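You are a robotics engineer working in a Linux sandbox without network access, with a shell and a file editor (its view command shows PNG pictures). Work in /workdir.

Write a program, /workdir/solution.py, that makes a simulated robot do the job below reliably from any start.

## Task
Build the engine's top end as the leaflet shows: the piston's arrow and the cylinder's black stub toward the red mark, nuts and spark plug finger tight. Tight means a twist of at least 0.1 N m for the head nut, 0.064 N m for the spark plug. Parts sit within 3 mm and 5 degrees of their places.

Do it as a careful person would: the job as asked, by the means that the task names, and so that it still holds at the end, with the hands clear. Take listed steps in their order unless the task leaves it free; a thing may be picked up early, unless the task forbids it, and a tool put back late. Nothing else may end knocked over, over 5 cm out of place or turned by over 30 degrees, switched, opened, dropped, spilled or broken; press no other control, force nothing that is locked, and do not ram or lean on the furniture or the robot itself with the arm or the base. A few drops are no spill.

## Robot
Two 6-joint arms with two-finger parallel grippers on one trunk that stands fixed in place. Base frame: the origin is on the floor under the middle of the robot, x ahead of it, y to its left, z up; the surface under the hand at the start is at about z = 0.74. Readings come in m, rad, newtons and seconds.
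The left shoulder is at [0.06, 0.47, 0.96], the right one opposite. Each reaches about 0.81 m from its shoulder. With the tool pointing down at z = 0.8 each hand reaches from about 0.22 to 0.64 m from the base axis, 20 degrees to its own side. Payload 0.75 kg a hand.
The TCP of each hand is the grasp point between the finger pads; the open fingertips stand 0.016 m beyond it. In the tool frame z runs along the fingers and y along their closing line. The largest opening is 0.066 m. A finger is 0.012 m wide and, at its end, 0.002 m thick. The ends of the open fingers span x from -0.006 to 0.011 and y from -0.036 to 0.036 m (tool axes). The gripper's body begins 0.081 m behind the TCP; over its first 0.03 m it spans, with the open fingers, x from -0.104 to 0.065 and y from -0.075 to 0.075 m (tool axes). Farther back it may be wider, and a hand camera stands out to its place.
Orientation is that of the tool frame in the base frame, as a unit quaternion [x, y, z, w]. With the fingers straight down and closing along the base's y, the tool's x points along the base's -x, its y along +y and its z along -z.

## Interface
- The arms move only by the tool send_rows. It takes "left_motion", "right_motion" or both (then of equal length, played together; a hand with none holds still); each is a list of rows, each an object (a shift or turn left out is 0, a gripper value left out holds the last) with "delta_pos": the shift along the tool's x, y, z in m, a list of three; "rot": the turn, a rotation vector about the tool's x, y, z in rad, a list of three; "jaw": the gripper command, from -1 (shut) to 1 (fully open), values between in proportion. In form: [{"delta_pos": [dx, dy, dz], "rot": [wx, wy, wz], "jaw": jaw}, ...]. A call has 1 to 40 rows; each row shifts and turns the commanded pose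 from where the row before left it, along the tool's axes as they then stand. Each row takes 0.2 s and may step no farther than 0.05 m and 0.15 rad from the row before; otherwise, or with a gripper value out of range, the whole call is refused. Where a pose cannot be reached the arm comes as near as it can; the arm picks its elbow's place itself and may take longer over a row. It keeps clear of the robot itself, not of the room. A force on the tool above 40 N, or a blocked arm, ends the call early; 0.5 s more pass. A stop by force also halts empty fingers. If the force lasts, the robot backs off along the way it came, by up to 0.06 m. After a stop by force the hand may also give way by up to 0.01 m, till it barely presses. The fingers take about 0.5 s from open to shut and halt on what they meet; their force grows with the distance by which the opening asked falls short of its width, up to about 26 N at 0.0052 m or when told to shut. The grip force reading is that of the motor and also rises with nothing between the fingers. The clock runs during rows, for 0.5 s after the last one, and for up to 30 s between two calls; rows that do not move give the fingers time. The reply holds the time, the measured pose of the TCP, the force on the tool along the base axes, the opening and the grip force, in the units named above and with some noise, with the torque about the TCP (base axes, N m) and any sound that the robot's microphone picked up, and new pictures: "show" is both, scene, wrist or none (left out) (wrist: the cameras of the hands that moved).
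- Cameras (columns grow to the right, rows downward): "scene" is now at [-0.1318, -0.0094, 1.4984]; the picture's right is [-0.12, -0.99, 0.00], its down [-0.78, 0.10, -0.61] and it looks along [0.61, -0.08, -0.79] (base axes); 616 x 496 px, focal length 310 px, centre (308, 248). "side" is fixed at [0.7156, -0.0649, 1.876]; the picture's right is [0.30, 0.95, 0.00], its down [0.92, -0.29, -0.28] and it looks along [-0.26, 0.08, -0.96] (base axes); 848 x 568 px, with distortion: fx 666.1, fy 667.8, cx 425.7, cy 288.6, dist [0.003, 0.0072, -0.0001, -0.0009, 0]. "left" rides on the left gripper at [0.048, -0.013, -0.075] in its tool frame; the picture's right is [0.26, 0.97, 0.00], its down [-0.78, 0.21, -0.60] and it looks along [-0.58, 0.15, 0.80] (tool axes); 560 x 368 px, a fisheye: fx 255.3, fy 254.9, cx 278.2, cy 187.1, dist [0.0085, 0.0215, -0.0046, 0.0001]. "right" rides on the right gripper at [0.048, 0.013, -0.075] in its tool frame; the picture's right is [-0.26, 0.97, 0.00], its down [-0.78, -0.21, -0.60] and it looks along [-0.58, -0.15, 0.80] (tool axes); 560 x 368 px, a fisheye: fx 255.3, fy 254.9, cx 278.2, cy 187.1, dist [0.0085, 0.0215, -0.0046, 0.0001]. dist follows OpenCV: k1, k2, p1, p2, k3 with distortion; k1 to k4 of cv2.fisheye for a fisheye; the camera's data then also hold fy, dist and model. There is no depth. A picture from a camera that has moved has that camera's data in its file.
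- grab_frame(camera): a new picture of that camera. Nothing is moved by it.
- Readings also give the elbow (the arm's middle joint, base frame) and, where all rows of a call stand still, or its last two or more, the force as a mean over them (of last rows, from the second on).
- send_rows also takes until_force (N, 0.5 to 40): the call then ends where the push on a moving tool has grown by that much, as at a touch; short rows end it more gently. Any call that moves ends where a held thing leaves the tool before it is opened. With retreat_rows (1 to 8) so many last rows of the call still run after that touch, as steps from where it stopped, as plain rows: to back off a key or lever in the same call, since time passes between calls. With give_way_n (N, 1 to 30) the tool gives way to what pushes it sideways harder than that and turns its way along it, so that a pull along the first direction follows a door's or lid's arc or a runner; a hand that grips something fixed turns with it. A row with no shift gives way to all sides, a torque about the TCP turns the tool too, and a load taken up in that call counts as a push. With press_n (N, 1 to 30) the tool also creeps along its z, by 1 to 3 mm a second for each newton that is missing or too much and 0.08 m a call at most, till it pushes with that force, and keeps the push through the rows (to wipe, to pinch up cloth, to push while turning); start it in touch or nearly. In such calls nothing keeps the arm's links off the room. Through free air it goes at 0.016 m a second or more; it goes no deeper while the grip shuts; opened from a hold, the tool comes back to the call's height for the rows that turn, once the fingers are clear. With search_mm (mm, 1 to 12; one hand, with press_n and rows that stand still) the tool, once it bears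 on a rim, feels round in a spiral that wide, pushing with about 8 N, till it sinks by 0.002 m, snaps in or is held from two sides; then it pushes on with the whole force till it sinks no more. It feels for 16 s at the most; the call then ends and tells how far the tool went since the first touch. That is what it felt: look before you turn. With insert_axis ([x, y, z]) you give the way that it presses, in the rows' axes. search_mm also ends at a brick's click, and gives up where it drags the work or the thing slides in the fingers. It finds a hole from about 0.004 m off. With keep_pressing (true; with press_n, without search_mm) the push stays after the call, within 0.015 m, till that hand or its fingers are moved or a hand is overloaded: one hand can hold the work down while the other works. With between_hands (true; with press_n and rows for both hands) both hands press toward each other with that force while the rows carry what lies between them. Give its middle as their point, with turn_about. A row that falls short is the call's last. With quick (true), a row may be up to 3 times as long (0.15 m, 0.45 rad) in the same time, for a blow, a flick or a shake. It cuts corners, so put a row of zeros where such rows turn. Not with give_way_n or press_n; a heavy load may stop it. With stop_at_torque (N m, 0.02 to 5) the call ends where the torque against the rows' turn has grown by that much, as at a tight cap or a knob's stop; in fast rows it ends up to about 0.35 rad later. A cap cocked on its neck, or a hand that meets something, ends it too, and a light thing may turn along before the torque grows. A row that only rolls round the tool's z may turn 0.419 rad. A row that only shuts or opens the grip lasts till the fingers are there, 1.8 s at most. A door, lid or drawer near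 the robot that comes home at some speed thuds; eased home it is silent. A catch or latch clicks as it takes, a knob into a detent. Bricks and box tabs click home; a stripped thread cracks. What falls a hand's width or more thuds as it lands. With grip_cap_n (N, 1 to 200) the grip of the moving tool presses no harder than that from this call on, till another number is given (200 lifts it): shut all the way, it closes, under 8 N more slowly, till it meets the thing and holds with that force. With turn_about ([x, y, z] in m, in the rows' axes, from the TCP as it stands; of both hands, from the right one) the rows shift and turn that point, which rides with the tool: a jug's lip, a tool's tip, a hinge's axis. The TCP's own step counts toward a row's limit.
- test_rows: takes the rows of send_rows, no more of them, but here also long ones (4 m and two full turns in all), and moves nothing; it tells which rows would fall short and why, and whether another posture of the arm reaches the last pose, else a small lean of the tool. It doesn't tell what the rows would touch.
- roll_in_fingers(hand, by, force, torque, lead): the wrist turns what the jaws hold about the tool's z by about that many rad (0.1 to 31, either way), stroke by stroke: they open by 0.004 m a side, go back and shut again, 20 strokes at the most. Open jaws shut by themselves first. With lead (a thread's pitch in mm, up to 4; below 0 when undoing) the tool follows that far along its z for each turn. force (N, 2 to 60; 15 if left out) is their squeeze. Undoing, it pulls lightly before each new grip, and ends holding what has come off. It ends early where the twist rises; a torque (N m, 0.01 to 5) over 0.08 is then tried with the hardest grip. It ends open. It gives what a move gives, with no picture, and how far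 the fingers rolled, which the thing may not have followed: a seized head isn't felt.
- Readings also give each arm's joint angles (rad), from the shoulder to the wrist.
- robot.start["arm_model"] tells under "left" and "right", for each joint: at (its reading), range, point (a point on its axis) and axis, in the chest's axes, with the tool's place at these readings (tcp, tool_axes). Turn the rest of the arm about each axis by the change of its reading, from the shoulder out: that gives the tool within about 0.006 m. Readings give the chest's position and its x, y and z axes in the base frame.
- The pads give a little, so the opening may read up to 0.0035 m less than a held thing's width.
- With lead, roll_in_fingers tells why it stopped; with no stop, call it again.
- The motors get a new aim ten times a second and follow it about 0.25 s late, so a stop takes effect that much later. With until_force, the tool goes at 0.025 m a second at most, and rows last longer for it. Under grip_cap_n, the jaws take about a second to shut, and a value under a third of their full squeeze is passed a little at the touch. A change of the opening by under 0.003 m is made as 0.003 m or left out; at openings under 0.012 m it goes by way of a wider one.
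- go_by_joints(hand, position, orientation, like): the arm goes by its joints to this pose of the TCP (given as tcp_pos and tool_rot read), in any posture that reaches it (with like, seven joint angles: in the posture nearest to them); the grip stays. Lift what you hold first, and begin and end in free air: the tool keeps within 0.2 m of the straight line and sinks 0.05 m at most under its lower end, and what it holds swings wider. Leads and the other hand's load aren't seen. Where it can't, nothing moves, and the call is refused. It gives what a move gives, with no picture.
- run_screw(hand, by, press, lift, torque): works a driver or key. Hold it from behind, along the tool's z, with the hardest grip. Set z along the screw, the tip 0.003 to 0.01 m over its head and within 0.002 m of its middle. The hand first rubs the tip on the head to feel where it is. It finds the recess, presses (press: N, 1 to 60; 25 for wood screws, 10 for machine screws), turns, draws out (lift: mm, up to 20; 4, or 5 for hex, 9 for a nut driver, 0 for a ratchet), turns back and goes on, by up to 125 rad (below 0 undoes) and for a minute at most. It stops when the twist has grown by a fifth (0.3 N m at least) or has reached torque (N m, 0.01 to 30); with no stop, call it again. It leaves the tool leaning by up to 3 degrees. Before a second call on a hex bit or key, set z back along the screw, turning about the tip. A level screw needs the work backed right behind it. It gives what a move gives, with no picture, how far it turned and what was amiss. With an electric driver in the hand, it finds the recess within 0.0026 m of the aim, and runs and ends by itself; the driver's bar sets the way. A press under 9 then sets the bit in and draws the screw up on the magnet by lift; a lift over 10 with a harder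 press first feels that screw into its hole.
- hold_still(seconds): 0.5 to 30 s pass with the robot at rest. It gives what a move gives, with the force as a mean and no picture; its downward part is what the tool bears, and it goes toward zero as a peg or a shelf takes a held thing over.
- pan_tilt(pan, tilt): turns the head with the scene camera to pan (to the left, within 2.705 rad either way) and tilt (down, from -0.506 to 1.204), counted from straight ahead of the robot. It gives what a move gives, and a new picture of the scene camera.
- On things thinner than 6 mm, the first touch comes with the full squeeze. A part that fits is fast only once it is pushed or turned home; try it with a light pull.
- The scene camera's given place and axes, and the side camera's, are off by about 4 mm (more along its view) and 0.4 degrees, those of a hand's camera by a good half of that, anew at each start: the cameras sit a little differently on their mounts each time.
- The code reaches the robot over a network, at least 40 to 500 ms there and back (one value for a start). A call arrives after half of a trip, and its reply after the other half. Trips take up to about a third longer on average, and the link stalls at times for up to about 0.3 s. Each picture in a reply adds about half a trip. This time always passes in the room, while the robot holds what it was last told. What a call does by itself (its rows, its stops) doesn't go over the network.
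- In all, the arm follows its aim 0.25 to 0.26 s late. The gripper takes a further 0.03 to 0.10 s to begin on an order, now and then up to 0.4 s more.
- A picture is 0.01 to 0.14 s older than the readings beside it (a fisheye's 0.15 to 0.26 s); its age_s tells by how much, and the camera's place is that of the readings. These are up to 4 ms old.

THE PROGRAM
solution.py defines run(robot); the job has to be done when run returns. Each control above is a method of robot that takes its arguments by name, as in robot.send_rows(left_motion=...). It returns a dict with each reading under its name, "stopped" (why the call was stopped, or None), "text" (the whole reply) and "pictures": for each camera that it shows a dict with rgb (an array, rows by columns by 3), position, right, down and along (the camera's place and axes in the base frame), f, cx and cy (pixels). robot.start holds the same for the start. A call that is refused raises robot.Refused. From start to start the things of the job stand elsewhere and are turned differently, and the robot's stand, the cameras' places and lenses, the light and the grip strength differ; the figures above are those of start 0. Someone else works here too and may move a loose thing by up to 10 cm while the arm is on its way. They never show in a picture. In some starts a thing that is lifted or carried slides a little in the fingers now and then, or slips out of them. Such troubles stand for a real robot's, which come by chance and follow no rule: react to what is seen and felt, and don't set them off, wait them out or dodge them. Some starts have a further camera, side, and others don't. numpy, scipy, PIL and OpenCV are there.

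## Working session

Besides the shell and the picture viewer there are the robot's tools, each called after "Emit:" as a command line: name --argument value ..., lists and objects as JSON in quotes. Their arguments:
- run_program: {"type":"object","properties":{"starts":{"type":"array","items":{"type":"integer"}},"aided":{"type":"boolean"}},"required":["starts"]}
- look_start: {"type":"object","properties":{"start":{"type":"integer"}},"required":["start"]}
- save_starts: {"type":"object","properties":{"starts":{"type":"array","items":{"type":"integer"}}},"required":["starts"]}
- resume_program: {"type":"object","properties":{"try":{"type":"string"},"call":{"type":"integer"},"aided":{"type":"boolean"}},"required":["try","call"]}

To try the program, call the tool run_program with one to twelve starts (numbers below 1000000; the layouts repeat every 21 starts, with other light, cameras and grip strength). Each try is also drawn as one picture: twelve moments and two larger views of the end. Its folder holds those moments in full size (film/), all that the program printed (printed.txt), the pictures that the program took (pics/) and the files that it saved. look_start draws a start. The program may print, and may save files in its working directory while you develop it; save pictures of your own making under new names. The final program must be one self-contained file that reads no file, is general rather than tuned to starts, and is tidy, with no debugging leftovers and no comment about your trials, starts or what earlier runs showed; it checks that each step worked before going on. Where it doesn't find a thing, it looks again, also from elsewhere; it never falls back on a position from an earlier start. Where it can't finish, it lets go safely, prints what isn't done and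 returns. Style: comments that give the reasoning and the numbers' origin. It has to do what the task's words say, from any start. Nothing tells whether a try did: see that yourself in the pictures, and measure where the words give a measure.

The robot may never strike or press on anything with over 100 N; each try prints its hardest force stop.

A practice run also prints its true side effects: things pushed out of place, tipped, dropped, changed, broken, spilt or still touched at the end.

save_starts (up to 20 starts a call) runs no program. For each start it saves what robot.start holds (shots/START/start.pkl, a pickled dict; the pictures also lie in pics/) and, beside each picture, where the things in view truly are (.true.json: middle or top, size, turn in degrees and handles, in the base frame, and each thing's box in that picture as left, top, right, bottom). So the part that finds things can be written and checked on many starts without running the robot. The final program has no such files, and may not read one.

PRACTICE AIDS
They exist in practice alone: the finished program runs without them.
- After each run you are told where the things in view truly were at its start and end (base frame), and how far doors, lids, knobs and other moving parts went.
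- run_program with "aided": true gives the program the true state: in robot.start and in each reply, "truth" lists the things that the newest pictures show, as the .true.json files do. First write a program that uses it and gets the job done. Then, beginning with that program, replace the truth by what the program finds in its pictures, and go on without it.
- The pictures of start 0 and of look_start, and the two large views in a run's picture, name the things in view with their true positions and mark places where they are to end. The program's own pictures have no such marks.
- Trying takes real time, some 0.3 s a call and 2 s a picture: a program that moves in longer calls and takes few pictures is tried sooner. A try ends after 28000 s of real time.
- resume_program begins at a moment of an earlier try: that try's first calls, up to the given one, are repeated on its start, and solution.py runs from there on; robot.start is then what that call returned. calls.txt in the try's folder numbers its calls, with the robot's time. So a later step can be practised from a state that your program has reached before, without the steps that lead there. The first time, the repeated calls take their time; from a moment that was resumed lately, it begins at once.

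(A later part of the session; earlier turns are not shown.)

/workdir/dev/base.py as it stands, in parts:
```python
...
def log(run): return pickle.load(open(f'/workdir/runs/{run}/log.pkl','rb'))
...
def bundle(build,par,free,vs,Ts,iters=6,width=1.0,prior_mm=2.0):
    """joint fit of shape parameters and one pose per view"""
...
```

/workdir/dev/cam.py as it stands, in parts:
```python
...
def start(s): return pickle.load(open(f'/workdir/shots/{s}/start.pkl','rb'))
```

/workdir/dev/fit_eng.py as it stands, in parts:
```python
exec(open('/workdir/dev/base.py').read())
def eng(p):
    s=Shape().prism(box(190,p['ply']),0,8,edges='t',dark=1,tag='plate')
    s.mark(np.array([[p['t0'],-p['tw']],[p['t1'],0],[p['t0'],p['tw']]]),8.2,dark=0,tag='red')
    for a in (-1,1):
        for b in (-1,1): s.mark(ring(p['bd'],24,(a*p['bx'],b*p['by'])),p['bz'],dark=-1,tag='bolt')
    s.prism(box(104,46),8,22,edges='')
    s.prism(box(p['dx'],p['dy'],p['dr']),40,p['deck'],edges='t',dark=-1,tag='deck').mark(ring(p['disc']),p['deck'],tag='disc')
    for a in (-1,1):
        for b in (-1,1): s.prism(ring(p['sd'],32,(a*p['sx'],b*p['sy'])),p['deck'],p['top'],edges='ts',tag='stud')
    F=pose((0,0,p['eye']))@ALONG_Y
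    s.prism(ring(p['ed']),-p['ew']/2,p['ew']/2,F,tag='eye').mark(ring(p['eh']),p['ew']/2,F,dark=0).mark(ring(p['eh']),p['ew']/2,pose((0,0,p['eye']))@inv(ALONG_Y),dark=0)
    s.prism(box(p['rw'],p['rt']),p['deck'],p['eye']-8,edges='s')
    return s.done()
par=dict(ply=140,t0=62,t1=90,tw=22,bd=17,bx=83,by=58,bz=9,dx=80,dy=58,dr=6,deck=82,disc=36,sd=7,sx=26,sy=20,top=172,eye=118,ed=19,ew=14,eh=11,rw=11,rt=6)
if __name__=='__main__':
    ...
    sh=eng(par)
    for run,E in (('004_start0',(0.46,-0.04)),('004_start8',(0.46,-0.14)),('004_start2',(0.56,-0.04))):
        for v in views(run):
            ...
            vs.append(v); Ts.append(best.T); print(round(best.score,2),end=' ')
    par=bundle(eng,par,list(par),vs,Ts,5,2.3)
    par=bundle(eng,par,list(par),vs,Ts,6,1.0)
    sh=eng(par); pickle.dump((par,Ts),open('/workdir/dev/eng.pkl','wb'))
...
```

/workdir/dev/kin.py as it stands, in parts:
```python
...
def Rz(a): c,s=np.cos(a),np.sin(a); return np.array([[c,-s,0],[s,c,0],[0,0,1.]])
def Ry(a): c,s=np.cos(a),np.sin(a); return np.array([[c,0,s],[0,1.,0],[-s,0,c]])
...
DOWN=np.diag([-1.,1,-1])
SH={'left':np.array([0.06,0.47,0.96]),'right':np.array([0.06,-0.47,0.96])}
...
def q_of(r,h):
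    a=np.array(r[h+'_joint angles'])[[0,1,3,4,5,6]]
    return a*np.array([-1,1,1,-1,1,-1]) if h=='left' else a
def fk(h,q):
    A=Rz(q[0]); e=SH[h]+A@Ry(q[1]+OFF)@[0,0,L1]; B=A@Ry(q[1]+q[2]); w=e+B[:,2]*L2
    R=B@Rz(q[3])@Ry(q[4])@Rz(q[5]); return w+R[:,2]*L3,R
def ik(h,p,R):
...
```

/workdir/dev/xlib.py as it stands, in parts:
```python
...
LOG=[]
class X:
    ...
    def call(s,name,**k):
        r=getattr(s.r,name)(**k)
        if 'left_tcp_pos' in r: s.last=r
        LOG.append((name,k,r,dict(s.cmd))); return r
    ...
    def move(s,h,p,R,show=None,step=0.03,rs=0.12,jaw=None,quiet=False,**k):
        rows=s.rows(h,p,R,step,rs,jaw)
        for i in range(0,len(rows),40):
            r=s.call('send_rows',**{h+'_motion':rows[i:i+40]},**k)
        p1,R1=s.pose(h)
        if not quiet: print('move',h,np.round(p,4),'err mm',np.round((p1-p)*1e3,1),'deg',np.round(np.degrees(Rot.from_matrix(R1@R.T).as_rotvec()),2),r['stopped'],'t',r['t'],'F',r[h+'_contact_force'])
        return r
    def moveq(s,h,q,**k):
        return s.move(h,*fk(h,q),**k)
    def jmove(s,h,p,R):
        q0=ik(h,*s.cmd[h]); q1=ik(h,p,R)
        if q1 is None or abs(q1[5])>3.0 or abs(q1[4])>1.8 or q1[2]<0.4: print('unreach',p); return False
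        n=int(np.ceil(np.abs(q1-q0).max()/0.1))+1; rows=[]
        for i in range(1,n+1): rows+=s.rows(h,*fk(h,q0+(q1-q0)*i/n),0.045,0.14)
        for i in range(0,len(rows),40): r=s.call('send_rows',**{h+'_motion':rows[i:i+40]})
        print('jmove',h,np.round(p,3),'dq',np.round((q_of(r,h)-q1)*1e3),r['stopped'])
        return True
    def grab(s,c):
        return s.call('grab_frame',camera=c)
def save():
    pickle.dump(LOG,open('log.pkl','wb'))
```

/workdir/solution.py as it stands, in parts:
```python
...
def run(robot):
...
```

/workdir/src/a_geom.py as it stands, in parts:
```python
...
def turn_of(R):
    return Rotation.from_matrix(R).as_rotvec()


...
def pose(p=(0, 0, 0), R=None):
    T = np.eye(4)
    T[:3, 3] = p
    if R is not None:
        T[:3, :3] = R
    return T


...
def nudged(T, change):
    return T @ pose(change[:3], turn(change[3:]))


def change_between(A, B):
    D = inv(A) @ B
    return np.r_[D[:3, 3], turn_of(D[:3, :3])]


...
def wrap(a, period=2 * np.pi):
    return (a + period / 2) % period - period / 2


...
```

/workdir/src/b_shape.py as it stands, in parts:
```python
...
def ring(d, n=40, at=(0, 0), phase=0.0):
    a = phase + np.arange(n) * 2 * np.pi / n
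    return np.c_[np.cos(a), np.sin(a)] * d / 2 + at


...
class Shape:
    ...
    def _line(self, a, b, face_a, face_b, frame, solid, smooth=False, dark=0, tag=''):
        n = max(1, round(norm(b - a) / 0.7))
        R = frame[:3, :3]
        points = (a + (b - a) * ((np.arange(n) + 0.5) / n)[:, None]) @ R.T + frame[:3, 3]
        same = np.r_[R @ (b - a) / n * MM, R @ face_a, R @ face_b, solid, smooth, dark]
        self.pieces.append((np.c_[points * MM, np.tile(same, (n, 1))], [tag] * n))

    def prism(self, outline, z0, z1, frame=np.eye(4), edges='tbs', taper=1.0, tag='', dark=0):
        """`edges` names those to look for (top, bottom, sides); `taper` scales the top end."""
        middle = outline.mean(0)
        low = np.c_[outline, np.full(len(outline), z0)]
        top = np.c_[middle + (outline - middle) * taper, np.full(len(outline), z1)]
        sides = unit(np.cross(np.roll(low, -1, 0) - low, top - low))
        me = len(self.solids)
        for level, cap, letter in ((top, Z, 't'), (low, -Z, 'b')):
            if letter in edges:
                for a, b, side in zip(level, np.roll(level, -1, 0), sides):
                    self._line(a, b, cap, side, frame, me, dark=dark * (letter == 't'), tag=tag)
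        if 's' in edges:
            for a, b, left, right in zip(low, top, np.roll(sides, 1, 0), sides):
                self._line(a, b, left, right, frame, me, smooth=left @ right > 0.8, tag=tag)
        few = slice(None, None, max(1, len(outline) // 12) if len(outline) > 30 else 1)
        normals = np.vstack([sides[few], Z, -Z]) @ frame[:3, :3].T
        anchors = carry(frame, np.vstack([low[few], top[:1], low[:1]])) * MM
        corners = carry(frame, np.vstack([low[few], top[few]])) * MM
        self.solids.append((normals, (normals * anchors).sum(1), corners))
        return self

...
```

View /workdir/view/a.png

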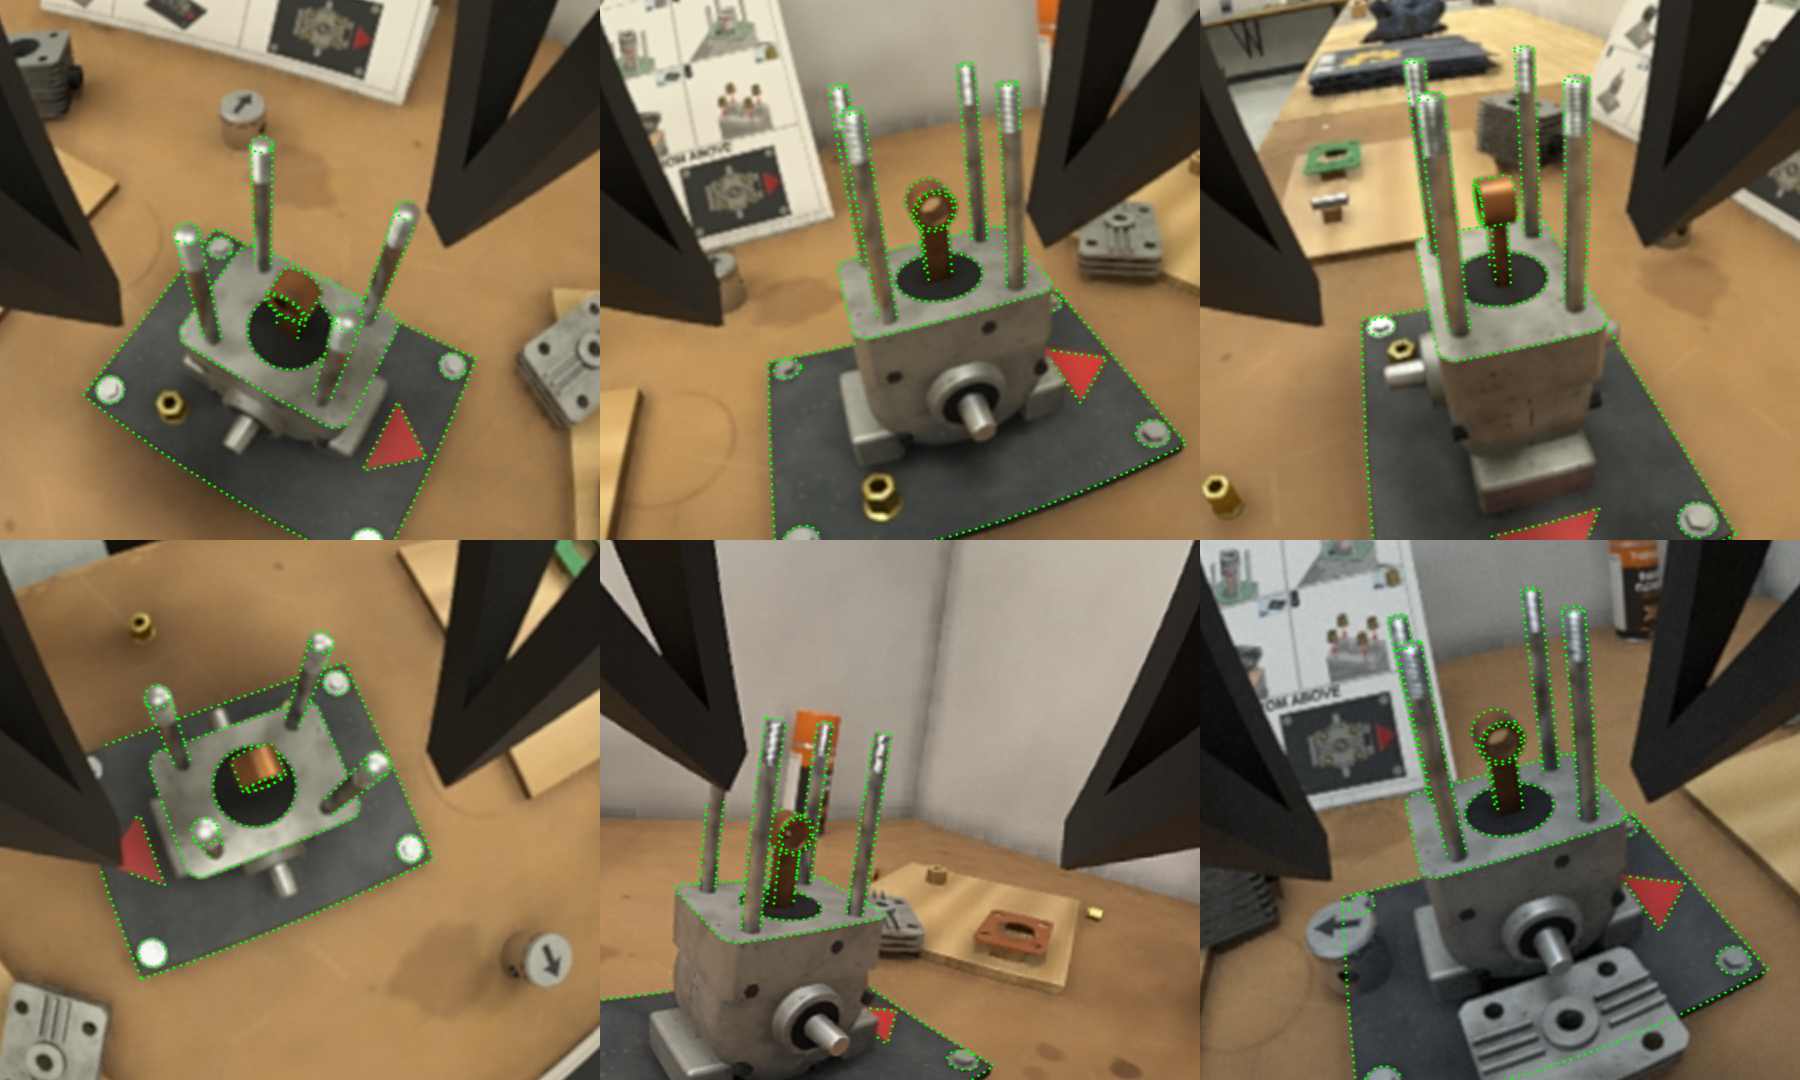

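```bash
cd /workdir; python3 - <<'E'
s=open('src/b_shape.py').read()
s=s.replace('''        """`edges` names those to look for (top, bottom, sides); `taper` scales the top end."""''','''        """`edges` names those to look for: top, bottom, sides, and with 'o' only where they are
        the prism's outline.  `taper` scales the top end."""''')
s=s.replace("self._line(a, b, cap, side, frame, me, dark=dark * (letter == 't'), tag=tag)","self._line(a, b, cap, side, frame, me, 'o' in edges, dark * (letter == 't'), tag)")
s=s.replace("self._line(a, b, left, right, frame, me, smooth=left @ right > 0.8, tag=tag)","self._line(a, b, left, right, frame, me, 'o' in edges or left @ right > 0.8, 0, tag)")
open('src/b_shape.py','w').write(s)
s=open('dev/fit_eng.py').read()
s=s.replace("0,8,edges='t',dark=1","0,8,edges='tbo',dark=1")
s=s.replace("s.prism(ring(p['sd'],32,(a*p['sx'],b*p['sy'])),p['deck'],p['top'],edges='ts',tag='stud')","s.prism(ring(p['sd'],32,(a*p['sx'],b*p['sy'])),p['deck'],p['top']-2,edges='s',tag='stud').prism(ring(p['sd'],32,(a*p['sx'],b*p['sy'])),p['top']-2,p['top'],edges='tso',taper=p['tp']/7,tag='stud')")
s=s.replace("deck=82,disc=36,sd=7,sx=26,sy=20,top=172,eye=118,ed=19,ew=14,eh=11,rw=11,rt=6","deck=92.5,disc=36,sd=7.2,sx=26,sy=20.4,top=174,eye=125.5,ed=18,ew=13,eh=11,rw=10.5,rt=6,tp=4.5")
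s=s.replace("par=bundle(eng,par,list(par),vs,Ts,5,2.3)\n","")
s=s.replace("    par=bundle(eng,par,list(par),vs,Ts,6,1.0)","par=bundle(eng,par,list(par),vs,Ts,10,1.0)")
s+='''
    D=[]
    for v,T in zip(vs,Ts):
        C=v.E@inv(T); tool=pose(v.reply[v.hand+'_tcp_pos'],Rotation.from_quat(v.reply[v.hand+'_tool_rot']).as_matrix())
        true_tool=C@inv(v.told)@tool
        D.append((v.run,v.hand,v.reply,v.told,C,v.cmd))
        print(v.run[-2:],v.hand[0],np.round((true_tool-tool)[:3,3]*1e3,1),np.round(change_between(tool,true_tool)[3:]/DEG,2),np.round(np.array(v.reply[v.hand+'_joint angles'])[[0,1,3,4,5,6]],1))
    pickle.dump([(a,b,{k:x for k,x in r.items() if k!='pictures'},d,e,f) for a,b,r,d,e,f in D],open('/workdir/dev/campose.pkl','wb'))
'''
open('dev/fit_eng.py','w').write(s)
E
time python3 dev/fit_eng.py
```

```text
0.67 0.72 0.71 0.66 0.65 0.66 0.65 0.69 0.72 0.71 0.7 0.68 0.69 0.34 0.71 0.74 0.7 0.63 0.63 0.67 0.63 0.67 0.65 0.61 0.62 0.6 0.67 0.66 0.64 0.61 0.62 0.53 0.54 0.56 0.66 0.58 0.71 0.69 0.7 0.73 0.68 0.73 0.61 0.59 0.56 0.64 0.62 score 0.661 {'ply': (139.73, 0.08), 't0': (61.71, 0.07), 't1': (91.04, 0.19), 'tw': (22.89, 0.14), 'bd': (16.54, 0.07), 'bx': (83.1, 0.06), 'by': (58.05, 0.05), 'bz': (9.33, 0.08), 'dx': (80.52, 0.08), 'dy': (58.4, 0.07), 'dr': (6.83, 0.18), 'deck': (92.2, 0.07), 'disc': (36.34, 0.07), 'sd': (7.25, 0.02), 'sx': (26.11, 0.02), 'sy': (20.53, 0.02), 'top': (172.77, 0.08), 'eye': (125.29, 0.08), 'ed': (17.18, 0.07), 'ew': (11.96, 0.06), 'eh': (11.75, 0.11), 'rw': (10.21, 0.09), 'rt': (5.77, 0.1), 'tp': (7.18, 0.09)}
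t0 r [-5.   5.8  0.9] [ 2.15 -1.81  0.37] [0.8 0.8 0.6 0.  1.7 0. ]
t0 r [-6.5 11.2  4.3] [ 1.12 -1.85 -2.09] [ 0.9  0.3  1.7 -0.   0.7  0.1]
t0 r [-6.1  9.8 -0.5] [ 0.04 -2.94 -0.74] [ 0.9  0.9  0.5 -0.   1.8  0.9]
t0 r [-8.5 14.4  7.5] [-1.19 -2.28 -1.33] [ 1.1  0.6  1.3 -0.5  1.1  1.3]
t0 r [-11.6  18.2   7.8] [-2.26 -1.37 -1.  ] [ 1.3  0.6  1.6 -1.1  1.   1.9]
t0 r [-16.   17.1   4.8] [-1.92 -0.65 -1.46] [ 1.1  0.2  2.1 -1.6  0.5  2. ]
t0 r [-8.5  7.  -0.6] [ 0.33  1.98 -2.28] [ 0.4  0.4  1.8  1.2  0.9 -1.9]
t0 r [-5.   7.1 -0.7] [ 1.69  1.08 -2.08] [ 0.6  0.5  1.5  0.5  0.9 -1.3]
t0 r [-3.9  7.4 -1.3] [ 2.5   0.02 -0.94] [ 0.7  0.6  1.   0.1  1.5 -0.8]
t0 r [-4.1 10.4  2.1] [ 0.47  2.38 -0.27] [ 0.9  0.8  0.7 -0.2  1.5 -2.1]
t0 r [-5.3 11.2  0.5] [-2.11  0.46 -1.9 ] [0.8 0.7 0.9 0.2 1.2 2.7]
t0 r [-4.9  8.6 -0.3] [ 2.02 -2.01  0.11] [0.8 0.8 0.6 0.  1.7 0. ]
t0 l [-5.7 -6.9  1.8] [-1.78 -2.38  7.26] [ 1.   0.5  1.5 -0.1  0.7  0.3]
t0 l [-12.9   4.   -2.6] [ 6.62 -2.21  7.  ] [ 1.   0.3  2.  -1.8  0.2  2. ]
t0 l [-11.2  -3.5  -9.9] [-0.12  3.74  6.82] [ 0.6  0.5  1.6  1.2  0.8 -1.8]
t0 l [-13.7 -13.7   7.9] [ 3.01 -3.18  5.78] [ 1.3  0.6  1.4 -1.1  0.9  1.7]
t0 l [-5.9 -4.1 -1.3] [-2.51  0.3   7.68] [ 0.8  0.3  1.8  0.5  0.5 -0.8]
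t8 r [-4.1  6.3  3.4] [-1.44 -0.72  1.48] [ 0.7  0.5  1.2 -0.   1.4 -0.1]
t8 r [-3.7  5.6  5.2] [-0.73 -0.69  2.06] [ 0.7  0.1  2.   0.1  0.6 -0.2]
t8 r [-3.7  6.4  3.6] [-1.35  0.51  1.33] [ 0.8  0.5  1.2 -0.   1.4  0.8]
t8 r [-5.5  5.5  3.5] [-0.84  0.88  2.09] [ 1.   0.3  1.8 -0.6  0.9  1.3]
t8 r [-6.4  3.7  1.6] [-0.06  1.19  2.16] [ 1.2  0.3  2.  -1.2  0.9  2. ]
t8 r [-6.   2.4  3.5] [-0.22  0.41  2.64] [ 1.   0.   2.4 -2.   0.4  2.3]
t8 r [-0.6  2.7  5.2] [ 0.93 -0.69  1.28] [ 0.2  0.4  1.9  1.1  1.  -2.1]
t8 r [-2.2  4.5  5.4] [ 0.41 -1.01  1.62] [ 0.4  0.3  1.8  0.6  0.9 -1.5]
t8 r [-4.5  6.7  3.6] [-0.22 -1.52  1.4 ] [ 0.6  0.4  1.4  0.1  1.3 -1. ]
t8 r [-5.5  6.5  3.3] [ 0.72 -1.21  1.31] [ 0.6  0.6  1.1 -0.   1.5 -1.7]
t8 r [-6.1  5.5  2.6] [ 0.99 -0.63  1.79] [ 0.7  0.5  1.3 -0.2  1.2 -2.2]
t8 r [-3.7  4.7  4.5] [-0.65  1.35  0.99] [0.7 0.7 0.9 0.2 1.5 1.7]
t8 r [-3.9  3.7  3.7] [0.46 1.12 1.56] [0.6 0.5 1.4 0.2 1.  2.5]
t8 r [-3.8  6.7  3.6] [-1.33 -0.69  1.42] [ 0.7  0.5  1.2 -0.   1.4 -0.1]
t8 l [ 1.4  7.4 -1.7] [-0.01  0.75 -0.84] [ 1.1  0.8  0.9 -0.2  0.9  0.3]
t8 l [ 2.5  9.6 -1.4] [-0.84  0.78 -1.09] [ 1.1  0.6  1.5 -1.   0.3  1.2]
t8 l [-1.   7.4  2.5] [-0.02 -0.01 -1.51] [ 0.7  0.7  1.3  1.   0.7 -1.5]
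t8 l [ 3.2  8.4 -2.2] [-0.73  0.68 -0.36] [ 1.3  1.   0.7 -0.9  1.2  1.4]
t8 l [-1.1  7.   0.2] [-0.    0.73 -1.36] [ 0.9  0.5  1.5  0.2  0.6 -0.4]
t2 r [-2.8  4.8  2.8] [-0.87 -1.01  5.94] [ 0.7  0.6  1.3  0.   0.9 -0.1]
t2 r [-4.9  5.4  1.4] [-0.95  0.88  5.88] [ 0.9  0.8  1.  -0.4  1.1  1.1]
t2 r [-4.7  4.4 -0.3] [-0.2   1.29  6.27] [ 1.1  0.7  1.3 -1.   0.9  1.6]
t2 r [-3.8  3.6  1.1] [-0.2   0.27  6.74] [ 0.9  0.4  1.9 -1.5  0.3  1.7]
t2 r [0.2 2.8 4. ] [ 1.31 -1.24  5.4 ] [ 0.3  0.7  1.3  1.   1.1 -1.7]
t2 r [-1.4  4.1  3.6] [ 0.66 -1.57  5.5 ] [ 0.5  0.8  1.   0.5  1.2 -1.2]
t2 l [-2.1  6.5  0.5] [-0.21 -0.04  1.79] [ 0.8  0.7  1.1 -0.   0.8  0. ]
t2 l [-1.3  7.3  1.4] [-0.38  0.06  1.68] [ 0.8  0.5  1.7 -0.3  0.1  0.3]
t2 l [-2.3  5.1  1.4] [ 0.23 -0.51  1.86] [ 0.5  0.8  1.1  1.   1.  -1.6]
t2 l [-2.3  8.4  2.5] [-0.54 -0.42  1.85] [ 1.1  0.7  1.2 -1.   0.8  1.5]
t2 l [-3.4  6.   1. ] [-0.18 -0.25  1.58] [ 0.6  0.5  1.5  0.5  0.7 -0.9]
real	0m34.779s
user	0m33.911s
sys	0m0.936s
```

```bash
cd /workdir; cat > dev/kinerr.py <<'E'
exec(open('/workdir/dev/base.py').read())
sys.path.insert(0,'dev'); import kin
from scipy.optimize import least_squares
D=pickle.load(open('dev/campose.pkl','rb'))
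def feats(h,q):
    # gravity torque proxies by numeric derivative of potential
    def U(q):
        A=rz(q[0]); e=A@ry(q[1]+kin.OFF)@[0,0,kin.L1]; B=A@ry(q[1]+q[2]); w=e+B[:,2]*0.3
        R=B@rz(q[3])@ry(q[4]); return 9.81*(0.8*e[2]*0.6+0.6*(e+w)[2]/2+0.9*(w+R[:,2]*0.08)[2])
    return np.array([-(U(q+1e-5*np.eye(6)[j])-U(q))/1e-5 for j in range(6)])
for mode in ('off','off+cam','off+cam+grav','off+cam+grav+back','off+cam+grav+sgn'):
  allr=[]
  for run in ('004_start0','004_start8','004_start2'):
    S=[d for d in D if d[0]==run and not (d[1]=='left' and abs(d[2]['left_joint angles'][4]+1.8)<0.1 and run[-1]=='0')]
    def res(x,full=False):
        out=[]; W=pose([x[0],x[1],0],rz(x[2]))
        for _,h,r,told,C,cmd in S:
            y=x[3:27] if h=='right' else x[27:]
            tool=pose(r[h+'_tcp_pos'],Rotation.from_quat(r[h+'_tool_rot']).as_matrix())
            q=kin.q_of(r,h); nom=pose(*kin.fk(h,q)); 
            dq=y[:6].copy()
            if 'grav' in mode: dq+=y[12:18]*feats(h,q)
            e=kin.ik(h,*cmd[h]); e=wrap(e-q)
            if np.abs(e).max()>0.2: e=e*0
            if 'back' in mode: dq+=y[18:24]*np.tanh(e/0.003)
            if 'sgn' in mode: dq+=y[18:24]*np.tanh(feats(h,q)/0.05)
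            Tt=pose(*kin.fk(h,q+dq))@inv(nom)@told
            if 'cam' in mode: Tt=nudged(Tt,y[6:12])
            K=inv(told)@tool
            d=change_between(Tt@K,W@C@K); d[:3]=tool[:3,:3]@d[:3]; d[3:]=tool[:3,:3]@d[3:]
            out.append(np.r_[d[:3]*1e3,d[3:]/DEG])
        out=np.array(out)
        if full: return out
        pr=np.r_[[0.05]*6,[0.002]*3,[0.005]*3,[0.01]*6,[0.01]*6]
        return np.r_[(out/np.r_[[0.5]*3,[0.2]*3]).ravel(),x[:3]/[0.003,0.003,0.01],x[3:27]/pr,x[27:]/pr]
    x=least_squares(res,np.zeros(51),x_scale=0.01).x; r=res(x,True); allr.append(r)
    if 'grav' in mode and 'back' not in mode:
        for y in (x[3:27],x[27:]): print(run,np.round(y[:6]/DEG,1),np.round(y[6:9]*1e3,1),np.round(y[9:12]/DEG,2),np.round(y[12:18]*1e3,1),np.round(y[18:]*1e3,1))
  print(mode,np.vstack(allr).std(0),np.abs(np.vstack(allr)).max(0))
E
python3 dev/kinerr.py
```

```text
off [0.763 0.895 1.059 0.185 0.276 0.233] [1.848 2.604 3.235 0.555 0.674 0.65 ]
off+cam [0.49  0.593 1.007 0.153 0.157 0.203] [1.623 2.508 3.286 0.453 0.448 0.659]
004_start0 [ 1.  -1.  -2.1 -2.2 -1.4  0.2] [-0.4 -1.1 -0.1] [-0.05 -0.05 -0.05] [-0.   2.3  8.7 -0.6 -5.4 -0. ] [ 0. -0. -0.  0. -0. -0.]
004_start0 [-1.6 -0.2 -1.9  4.5 -1.7  2.1] [ 0.5 -0.7  3.3] [0.02 0.47 0.37] [0.  1.  7.7 4.9 2.2 0. ] [0. 0. 0. 0. 0. 0.]
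004_start8 [-0.1 -0.5 -0.4  1.2 -0.4  1. ] [ 0.5  1.9 -1.1] [0.08 0.11 0.07] [0.  0.9 1.8 6.2 4.2 0. ] [ 0.  0. -0. -0. -0. -0.]
004_start8 [ 0.8 -0.8  1.  -0.8  0.2 -0.1] [-1.   2.2  0.8] [0.01 0.02 0.04] [-0.   1.1 -0.9 -4.8 -0.8  0. ] [0. 0. 0. 0. 0. 0.]
004_start2 [-0.3 -0.1 -0.7  1.3 -0.6  4.9] [ 0.  -0.7 -0.3] [ 0.03 -0.14 -0.04] [ 0.   0.   2.2  4.1  1.3 -0. ] [-0. -0.  0.  0. -0.  0.]
004_start2 [ 0.2 -0.5 -0.3  0.1  0.4  1.9] [1.7 0.5 0.3] [-0.36  0.01 -0.  ] [ 0.   0.6  2.6 -2.4  0.2  0. ] [0. 0. 0. 0. 0. 0.]
off+cam+grav [0.364 0.504 0.77  0.163 0.129 0.227] [1.188 2.584 2.638 0.497 0.423 0.666]
off+cam+grav+back [0.31  0.475 0.745 0.149 0.117 0.17 ] [0.822 2.135 2.457 0.383 0.412 0.68 ]
004_start0 [ 1.  -1.  -2.  -2.2 -1.4  0.2] [-0.4 -1.1 -0.1] [-0.05 -0.04 -0.05] [ 0.   2.3  9.  -6.3 -0.3 -0. ] [-0.  -0.7 -1.4  1.9 -1.3  0. ]
004_start0 [-1.6 -0.2 -1.7  4.5 -1.7  2.1] [ 0.4 -0.6  3.3] [-0.01  0.48  0.37] [ 0.   1.1  7.2  4.7 -0.4  0. ] [ 0.  -0.1 -1.2  0.4  1.1  0. ]
004_start8 [-0.1 -0.5 -0.4  1.2 -0.4  1. ] [ 0.5  1.9 -1.1] [0.07 0.11 0.07] [-0.   0.9  1.9  6.8  4.8 -0. ] [ 0.  -0.4 -0.3 -0.2 -0.2 -0. ]
004_start8 [ 0.8 -0.8  0.9 -0.8  0.3 -0.1] [-1.   2.   0.8] [0.05 0.04 0.05] [-0.   1.1 -0.9 -2.7 -1.3 -0. ] [-0.  -0.5  0.7 -1.5 -1.7  0. ]
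004_start2 [-0.3 -0.1 -0.6  1.3 -0.6  4.9] [ 0.1 -0.6 -0.2] [-0.05 -0.1  -0.01] [-0.  -0.   2.3  0.5  1.1  0. ] [-0.  -0.1 -0.5  3.   0.7 -0. ]
004_start2 [ 0.2 -0.5 -0.2  0.1  0.3  1.8] [1.6 0.4 0.3] [-0.34  0.02  0.01] [ 0.   0.6  1.9 -0.7 -1.2  0. ] [ 0.  -0.3 -0.2 -1.2  1.   0. ]
off+cam+grav+sgn [0.353 0.505 0.757 0.167 0.13  0.225] [1.177 2.574 2.663 0.525 0.403 0.664]
```

```bash
cd /workdir; cat > dev/tau.py <<'E'
exec(open('/workdir/dev/base.py').read())
sys.path.insert(0,'dev'); import kin
def jac(h,q):
    p,R=kin.fk(h,q); J=[]
    for j in range(6):
        p1,R1=kin.fk(h,q+1e-6*np.eye(6)[j]); J.append(np.r_[p1-p,turn_of(R1@R.T)]*1e6)
    return np.array(J).T
for run in ('004_start0','004_start8','004_start2'):
    L=log(run); h='right'; E=[];Tq=[]
    for n,k,r,c in L[2:84]:
        q=kin.q_of(r,h); E.append(wrap(kin.ik(h,*c[h])-q)); Tq.append(jac(h,q).T@np.r_[r[h+'_contact_force'],r[h+'_ft_torque']])
    E=np.array(E); Tq=np.array(Tq)
    for j in range(6):
        a,b=np.polyfit(E[:,j],Tq[:,j],1); print(run,j,'kp %.1f off %.2f res mrad %.1f  range e'%(a,b,np.std(Tq[:,j]-a*E[:,j]-b)/abs(a)*1e3),np.round(np.percentile(E[:,j],[5,50,95])*1e3),'tau',np.round(np.percentile(Tq[:,j],[5,50,95]),2))
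L=log('004_start0'); p0=None
for n,k,r,c in L[3:24]:
    q=kin.q_of(r,h); print(np.round((np.array(r[h+'_tcp_pos'])-kin.fk(h,q)[0])*1e3,1),np.round(wrap(kin.ik(h,*c[h])-q)*1e3),np.round(jac(h,q).T@np.r_[r[h+'_contact_force'],r[h+'_ft_torque']],2))
E
python3 dev/tau.py
```

```text
004_start0 0 kp -39.4 off 0.08 res mrad 6.7  range e [-3.  1.  5.] tau [-0.46  0.09  0.43]
004_start0 1 kp -81.7 off -0.00 res mrad 15.6  range e [-30.  -5.  13.] tau [-2.07  0.91  3.09]
004_start0 2 kp -237.4 off 0.51 res mrad 8.0  range e [-10.   1.   9.] tau [-3.84  0.44  4.73]
004_start0 3 kp -30.7 off -0.07 res mrad 4.8  range e [-9. -1.  3.] tau [-0.29  0.02  0.33]
004_start0 4 kp -72.8 off -0.23 res mrad 21.5  range e [-13.  -4.   7.] tau [-2.73 -0.06  3.33]
004_start0 5 kp -5.3 off 0.01 res mrad 5.6  range e [-6.  1.  8.] tau [-0.06  0.01  0.06]
004_start8 0 kp -43.0 off -0.07 res mrad 7.0  range e [-7. -2.  2.] tau [-0.51  0.06  0.54]
004_start8 1 kp -81.6 off -0.15 res mrad 19.5  range e [-35.  -8.  13.] tau [-2.42  0.44  3.74]
004_start8 2 kp -296.9 off 0.25 res mrad 6.8  range e [-14.   1.  12.] tau [-4.84  0.27  5.66]
004_start8 3 kp -30.0 off 0.16 res mrad 6.2  range e [-1.  5. 11.] tau [-0.31  0.02  0.33]
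004_start8 4 kp -63.4 off -0.13 res mrad 28.9  range e [-12.  -2.   6.] tau [-3.5   0.12  3.73]
004_start8 5 kp -5.2 off -0.01 res mrad 6.2  range e [-8. -2.  5.] tau [-0.05  0.    0.06]
004_start2 0 kp -73.1 off 0.21 res mrad 3.5  range e [-3.  2.  7.] tau [-0.52  0.07  0.6 ]
004_start2 1 kp -90.7 off -0.24 res mrad 17.4  range e [-32.  -5.  12.] tau [-2.62  0.5   3.72]
004_start2 2 kp -336.4 off 0.64 res mrad 6.0  range e [-9.  1. 10.] tau [-4.81  0.01  4.85]
004_start2 3 kp -36.4 off -0.21 res mrad 4.8  range e [-12.  -6.  -0.] tau [-0.33  0.05  0.32]
004_start2 4 kp -146.4 off -0.49 res mrad 11.8  range e [-12.  -4.   6.] tau [-3.3   0.11  3.39]
004_start2 5 kp -4.3 off 0.01 res mrad 8.0  range e [-2.  4. 10.] tau [-0.06 -0.    0.06]
[ 0.1 -0.  -0. ] [ 3. 12. -2.  1.  2.  1.] [-0.41 -1.35  0.24 -0.25  0.96 -0.02]
[ 0.3  0.3 -0.2] [3. 8. 3. 1. 0. 6.] [-0.09 -0.51  1.03 -0.15  0.73 -0.04]
[-0.1  0.  -0.6] [ 3. 10.  5.  0.  5.  4.] [ 0.17 -1.6  -1.63  0.02 -0.78 -0.03]
[ 0.2 -0.3 -0. ] [-1. 11.  3.  5.  6. -2.] [ 0.22 -2.15 -1.84  0.04 -0.61 -0.02]
[-0.2 -0.2  0.1] [ 2. 11.  2. -1.  8. -1.] [-0.49 -2.14 -1.74 -0.26 -0.55 -0.03]
[ 0.3  0.1 -0.3] [ 2. 12.  4.  2.  2.  6.] [-0.07 -1.68 -0.76 -0.11 -0.03 -0.05]
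[-0.5  0.2 -0.6] [ 4. 14.  0.  0.  7.  5.] [-0.07 -1.84 -1.84 -0.06 -0.65 -0.02]
[ 0.5 -0.   0.3] [ 3. 12.  3.  1.  4.  1.] [ 0.28 -1.52 -0.8   0.01 -0.18 -0.04]
[-0.2 -0.1  0.6] [-0.  3.  0. -5. -9. -2.] [0.29 1.26 3.62 0.01 2.3  0.04]
[0.1 0.3 0.2] [ -0.  -2.  -5.  -6. -10.   2.] [0.21 1.59 3.81 0.07 2.44 0.03]
[-0.2  0.2  0.4] [ -3.  -7.  -3.  -6. -13.  -8.] [0.34 1.62 3.16 0.17 1.97 0.03]
[ 0.  -0.3  0.4] [ -4. -12.  -8.  -4.  -2.  -4.] [ 0.23  0.66 -1.45  0.28 -1.13  0.06]
[-0.1 -0.   0.2] [ -1. -17.  -6.  -7. -11.  -0.] [0.25 2.44 2.56 0.16 1.02 0.04]
[-0.5  0.2  0.3] [ -2. -22.   0.  -4. -15.  -8.] [0.59 2.24 2.14 0.33 0.77 0.02]
[0.2 0.  0.3] [ -0. -27.  -4.  -9. -11.  -0.] [ 0.04  2.49  0.81  0.11 -0.36  0.02]
[-0.2 -0.3 -0.1] [ -0. -26.  -3.  -7.  -9.   2.] [ 0.44  2.64  0.58  0.33 -0.65  0.04]
[ 0.4 -0.  -0.3] [ -0. -26.  -5.  -7.  -9.  -3.] [ 0.52  2.58  0.91  0.34 -0.31  0.05]
[ 0.5 -0.2  0.1] [ -0. -28.  -5.  -8. -10.  -1.] [0.62 2.86 1.57 0.41 0.11 0.05]
[ 0.1  0.  -0. ] [ -1. -24.  -8.  -4.  -1.  -2.] [ 0.24  1.65 -1.08  0.2  -1.37  0.04]
[ 0.6 -0.4  0.2] [ -1. -29.  -1.  -7. -11.   2.] [ 0.14  2.63  1.01  0.2  -0.38 -0.01]
[ 0.   0.1 -0.6] [  1. -30.   0. -10. -12.   2.] [0.33 3.25 1.74 0.28 0.09 0.03]
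```

```bash
cd /workdir; cat dev/kin.py dev/xlib.py > solution.py; cat >> solution.py <<'E'
def run(robot):
    x=X(robot)
    try:
        TH=robot.start['truth']
        def jaw(h,j):
            x.call('send_rows',**{h+'_motion':[{'jaw':j}]+[{}]*3})
        x.jmove('left',[0.33,0.25,1.0],DOWN)
        x.jmove('right',[0.33,-0.3,1.0],DOWN)
        for h in ('left','right'):
            for j in (1,0.5,0,-0.5,-0.8,-1):
                jaw(h,j); x.grab(h)
            jaw(h,1)
        # left looks at the right gripper
        x.jmove('left',[0.30,0.12,0.98],Rz(-1.45)@Ry(-1.0)@DOWN)
        for yaw in (0,0.8,1.57,2.4,3.14):
            x.jmove('right',[0.33,-0.1,0.98],Rz(yaw)@DOWN)
            x.grab('left')
            if yaw in (1.57,0): jaw('right',-1); x.grab('left'); jaw('right',1)
        x.jmove('left',[0.33,0.25,1.0],DOWN)
        h='right'
        x.jmove(h,[0.42,-0.2,1.0],DOWN)
        rng=np.random.default_rng(1)
        for i in range(6): x.call('send_rows',right_motion=[{}])
        q0=ik(h,*x.cmd[h])
        for i in range(10):
            qt=q0+rng.uniform(-1,1,6)*(0.03 if i%2 else 0.008); qc=ik(h,*x.cmd[h])
            for k in range(5):
                q=q_of(x.last,h); e=qt-q
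                lo=np.array([-1,-29,-3,-4,-9,-2])*1e-3; hi=np.array([3,11,5,2,5,4])*1e-3
                if k==0: qc=qt+np.where(e>0,hi,lo)
                else:
                    qc=qc+np.where(np.abs(e)>0.0012,e*0.8,0)
                    if abs(e[1])>0.0015 and (e[1]>0)!=(qc[1]-q[1]>-0.009): qc[1]=qt[1]+(hi[1]-0.002 if e[1]>0 else lo[1]+0.002)
                x.moveq(h,qc,quiet=True)
                print('P',i,k,np.round((q_of(x.last,h)-qt)*1e3),np.round((x.pose(h)[0]-fk(h,qt)[0])*1e3,1))
        for t in TH:
            if 'board' in t['name'] or 'shirt' in t['name']: continue
            c=np.array(t['centre']); h='left' if c[1]>0.05 else 'right'
            az=np.arctan2(*(c-SH[h])[1::-1]); top=t['foot_top_z'][1]
            x.call('hold_still',seconds=0.5); LOG[-1][1]['thing']=t
            for yaw,tilt,d in ((0,0.2,0.035),(0.9,0.6,0.04),(-0.9,0.6,0.04),(0,0.7,0.05),(2.2,-0.2,0.04),(-2.2,-0.2,0.04)):
                R=Rz(az+yaw)@Ry(-tilt)@DOWN
                v=R@np.array([-0.53,0.144*(1 if h=='left' else -1),0.83])
                p=c-v*d; p[2]=max(p[2],top+0.035,0.80)
                q=ik(h,p,R)
                if q is None or q[2]<0.5 or abs(q[5])>3: continue
                pts=p+np.array([[a,b,-0.085] for a in(-0.1,0,0.06) for b in (-0.075,0,0.075)]+[[0,0,0],[0,0.04,0],[0,-0.04,0]])@R.T
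                E=np.array([0.46,-0.14 if len([1 for u in TH if abs(u['centre'][0]-0.60)<0.01 and u['name']=='piston']) else -0.04])
                if any(np.abs(u[:2]-E).max()<0.085 and u[2]<0.95 for u in pts) or pts[:,2].min()<0.775: continue
                pc,Rc=x.cmd[h]; 
                up=np.array([p[0],p[1],0.97]); up[:2]-=0.04*np.array([np.cos(az),np.sin(az)])
                if x.jmove(h,up,R):
                    x.move(h,p,R,quiet=True); x.grab(h); x.move(h,up,R,quiet=True)
            x.jmove(h,[0.33,0.3*(1 if h=='left' else -1),1.03],DOWN)
    finally:
        save()
E
sed -i "s/        print('jmove'/        if r['stopped']: print('jmove'/" solution.py dev/xlib.py
```

```text
(no output)
```

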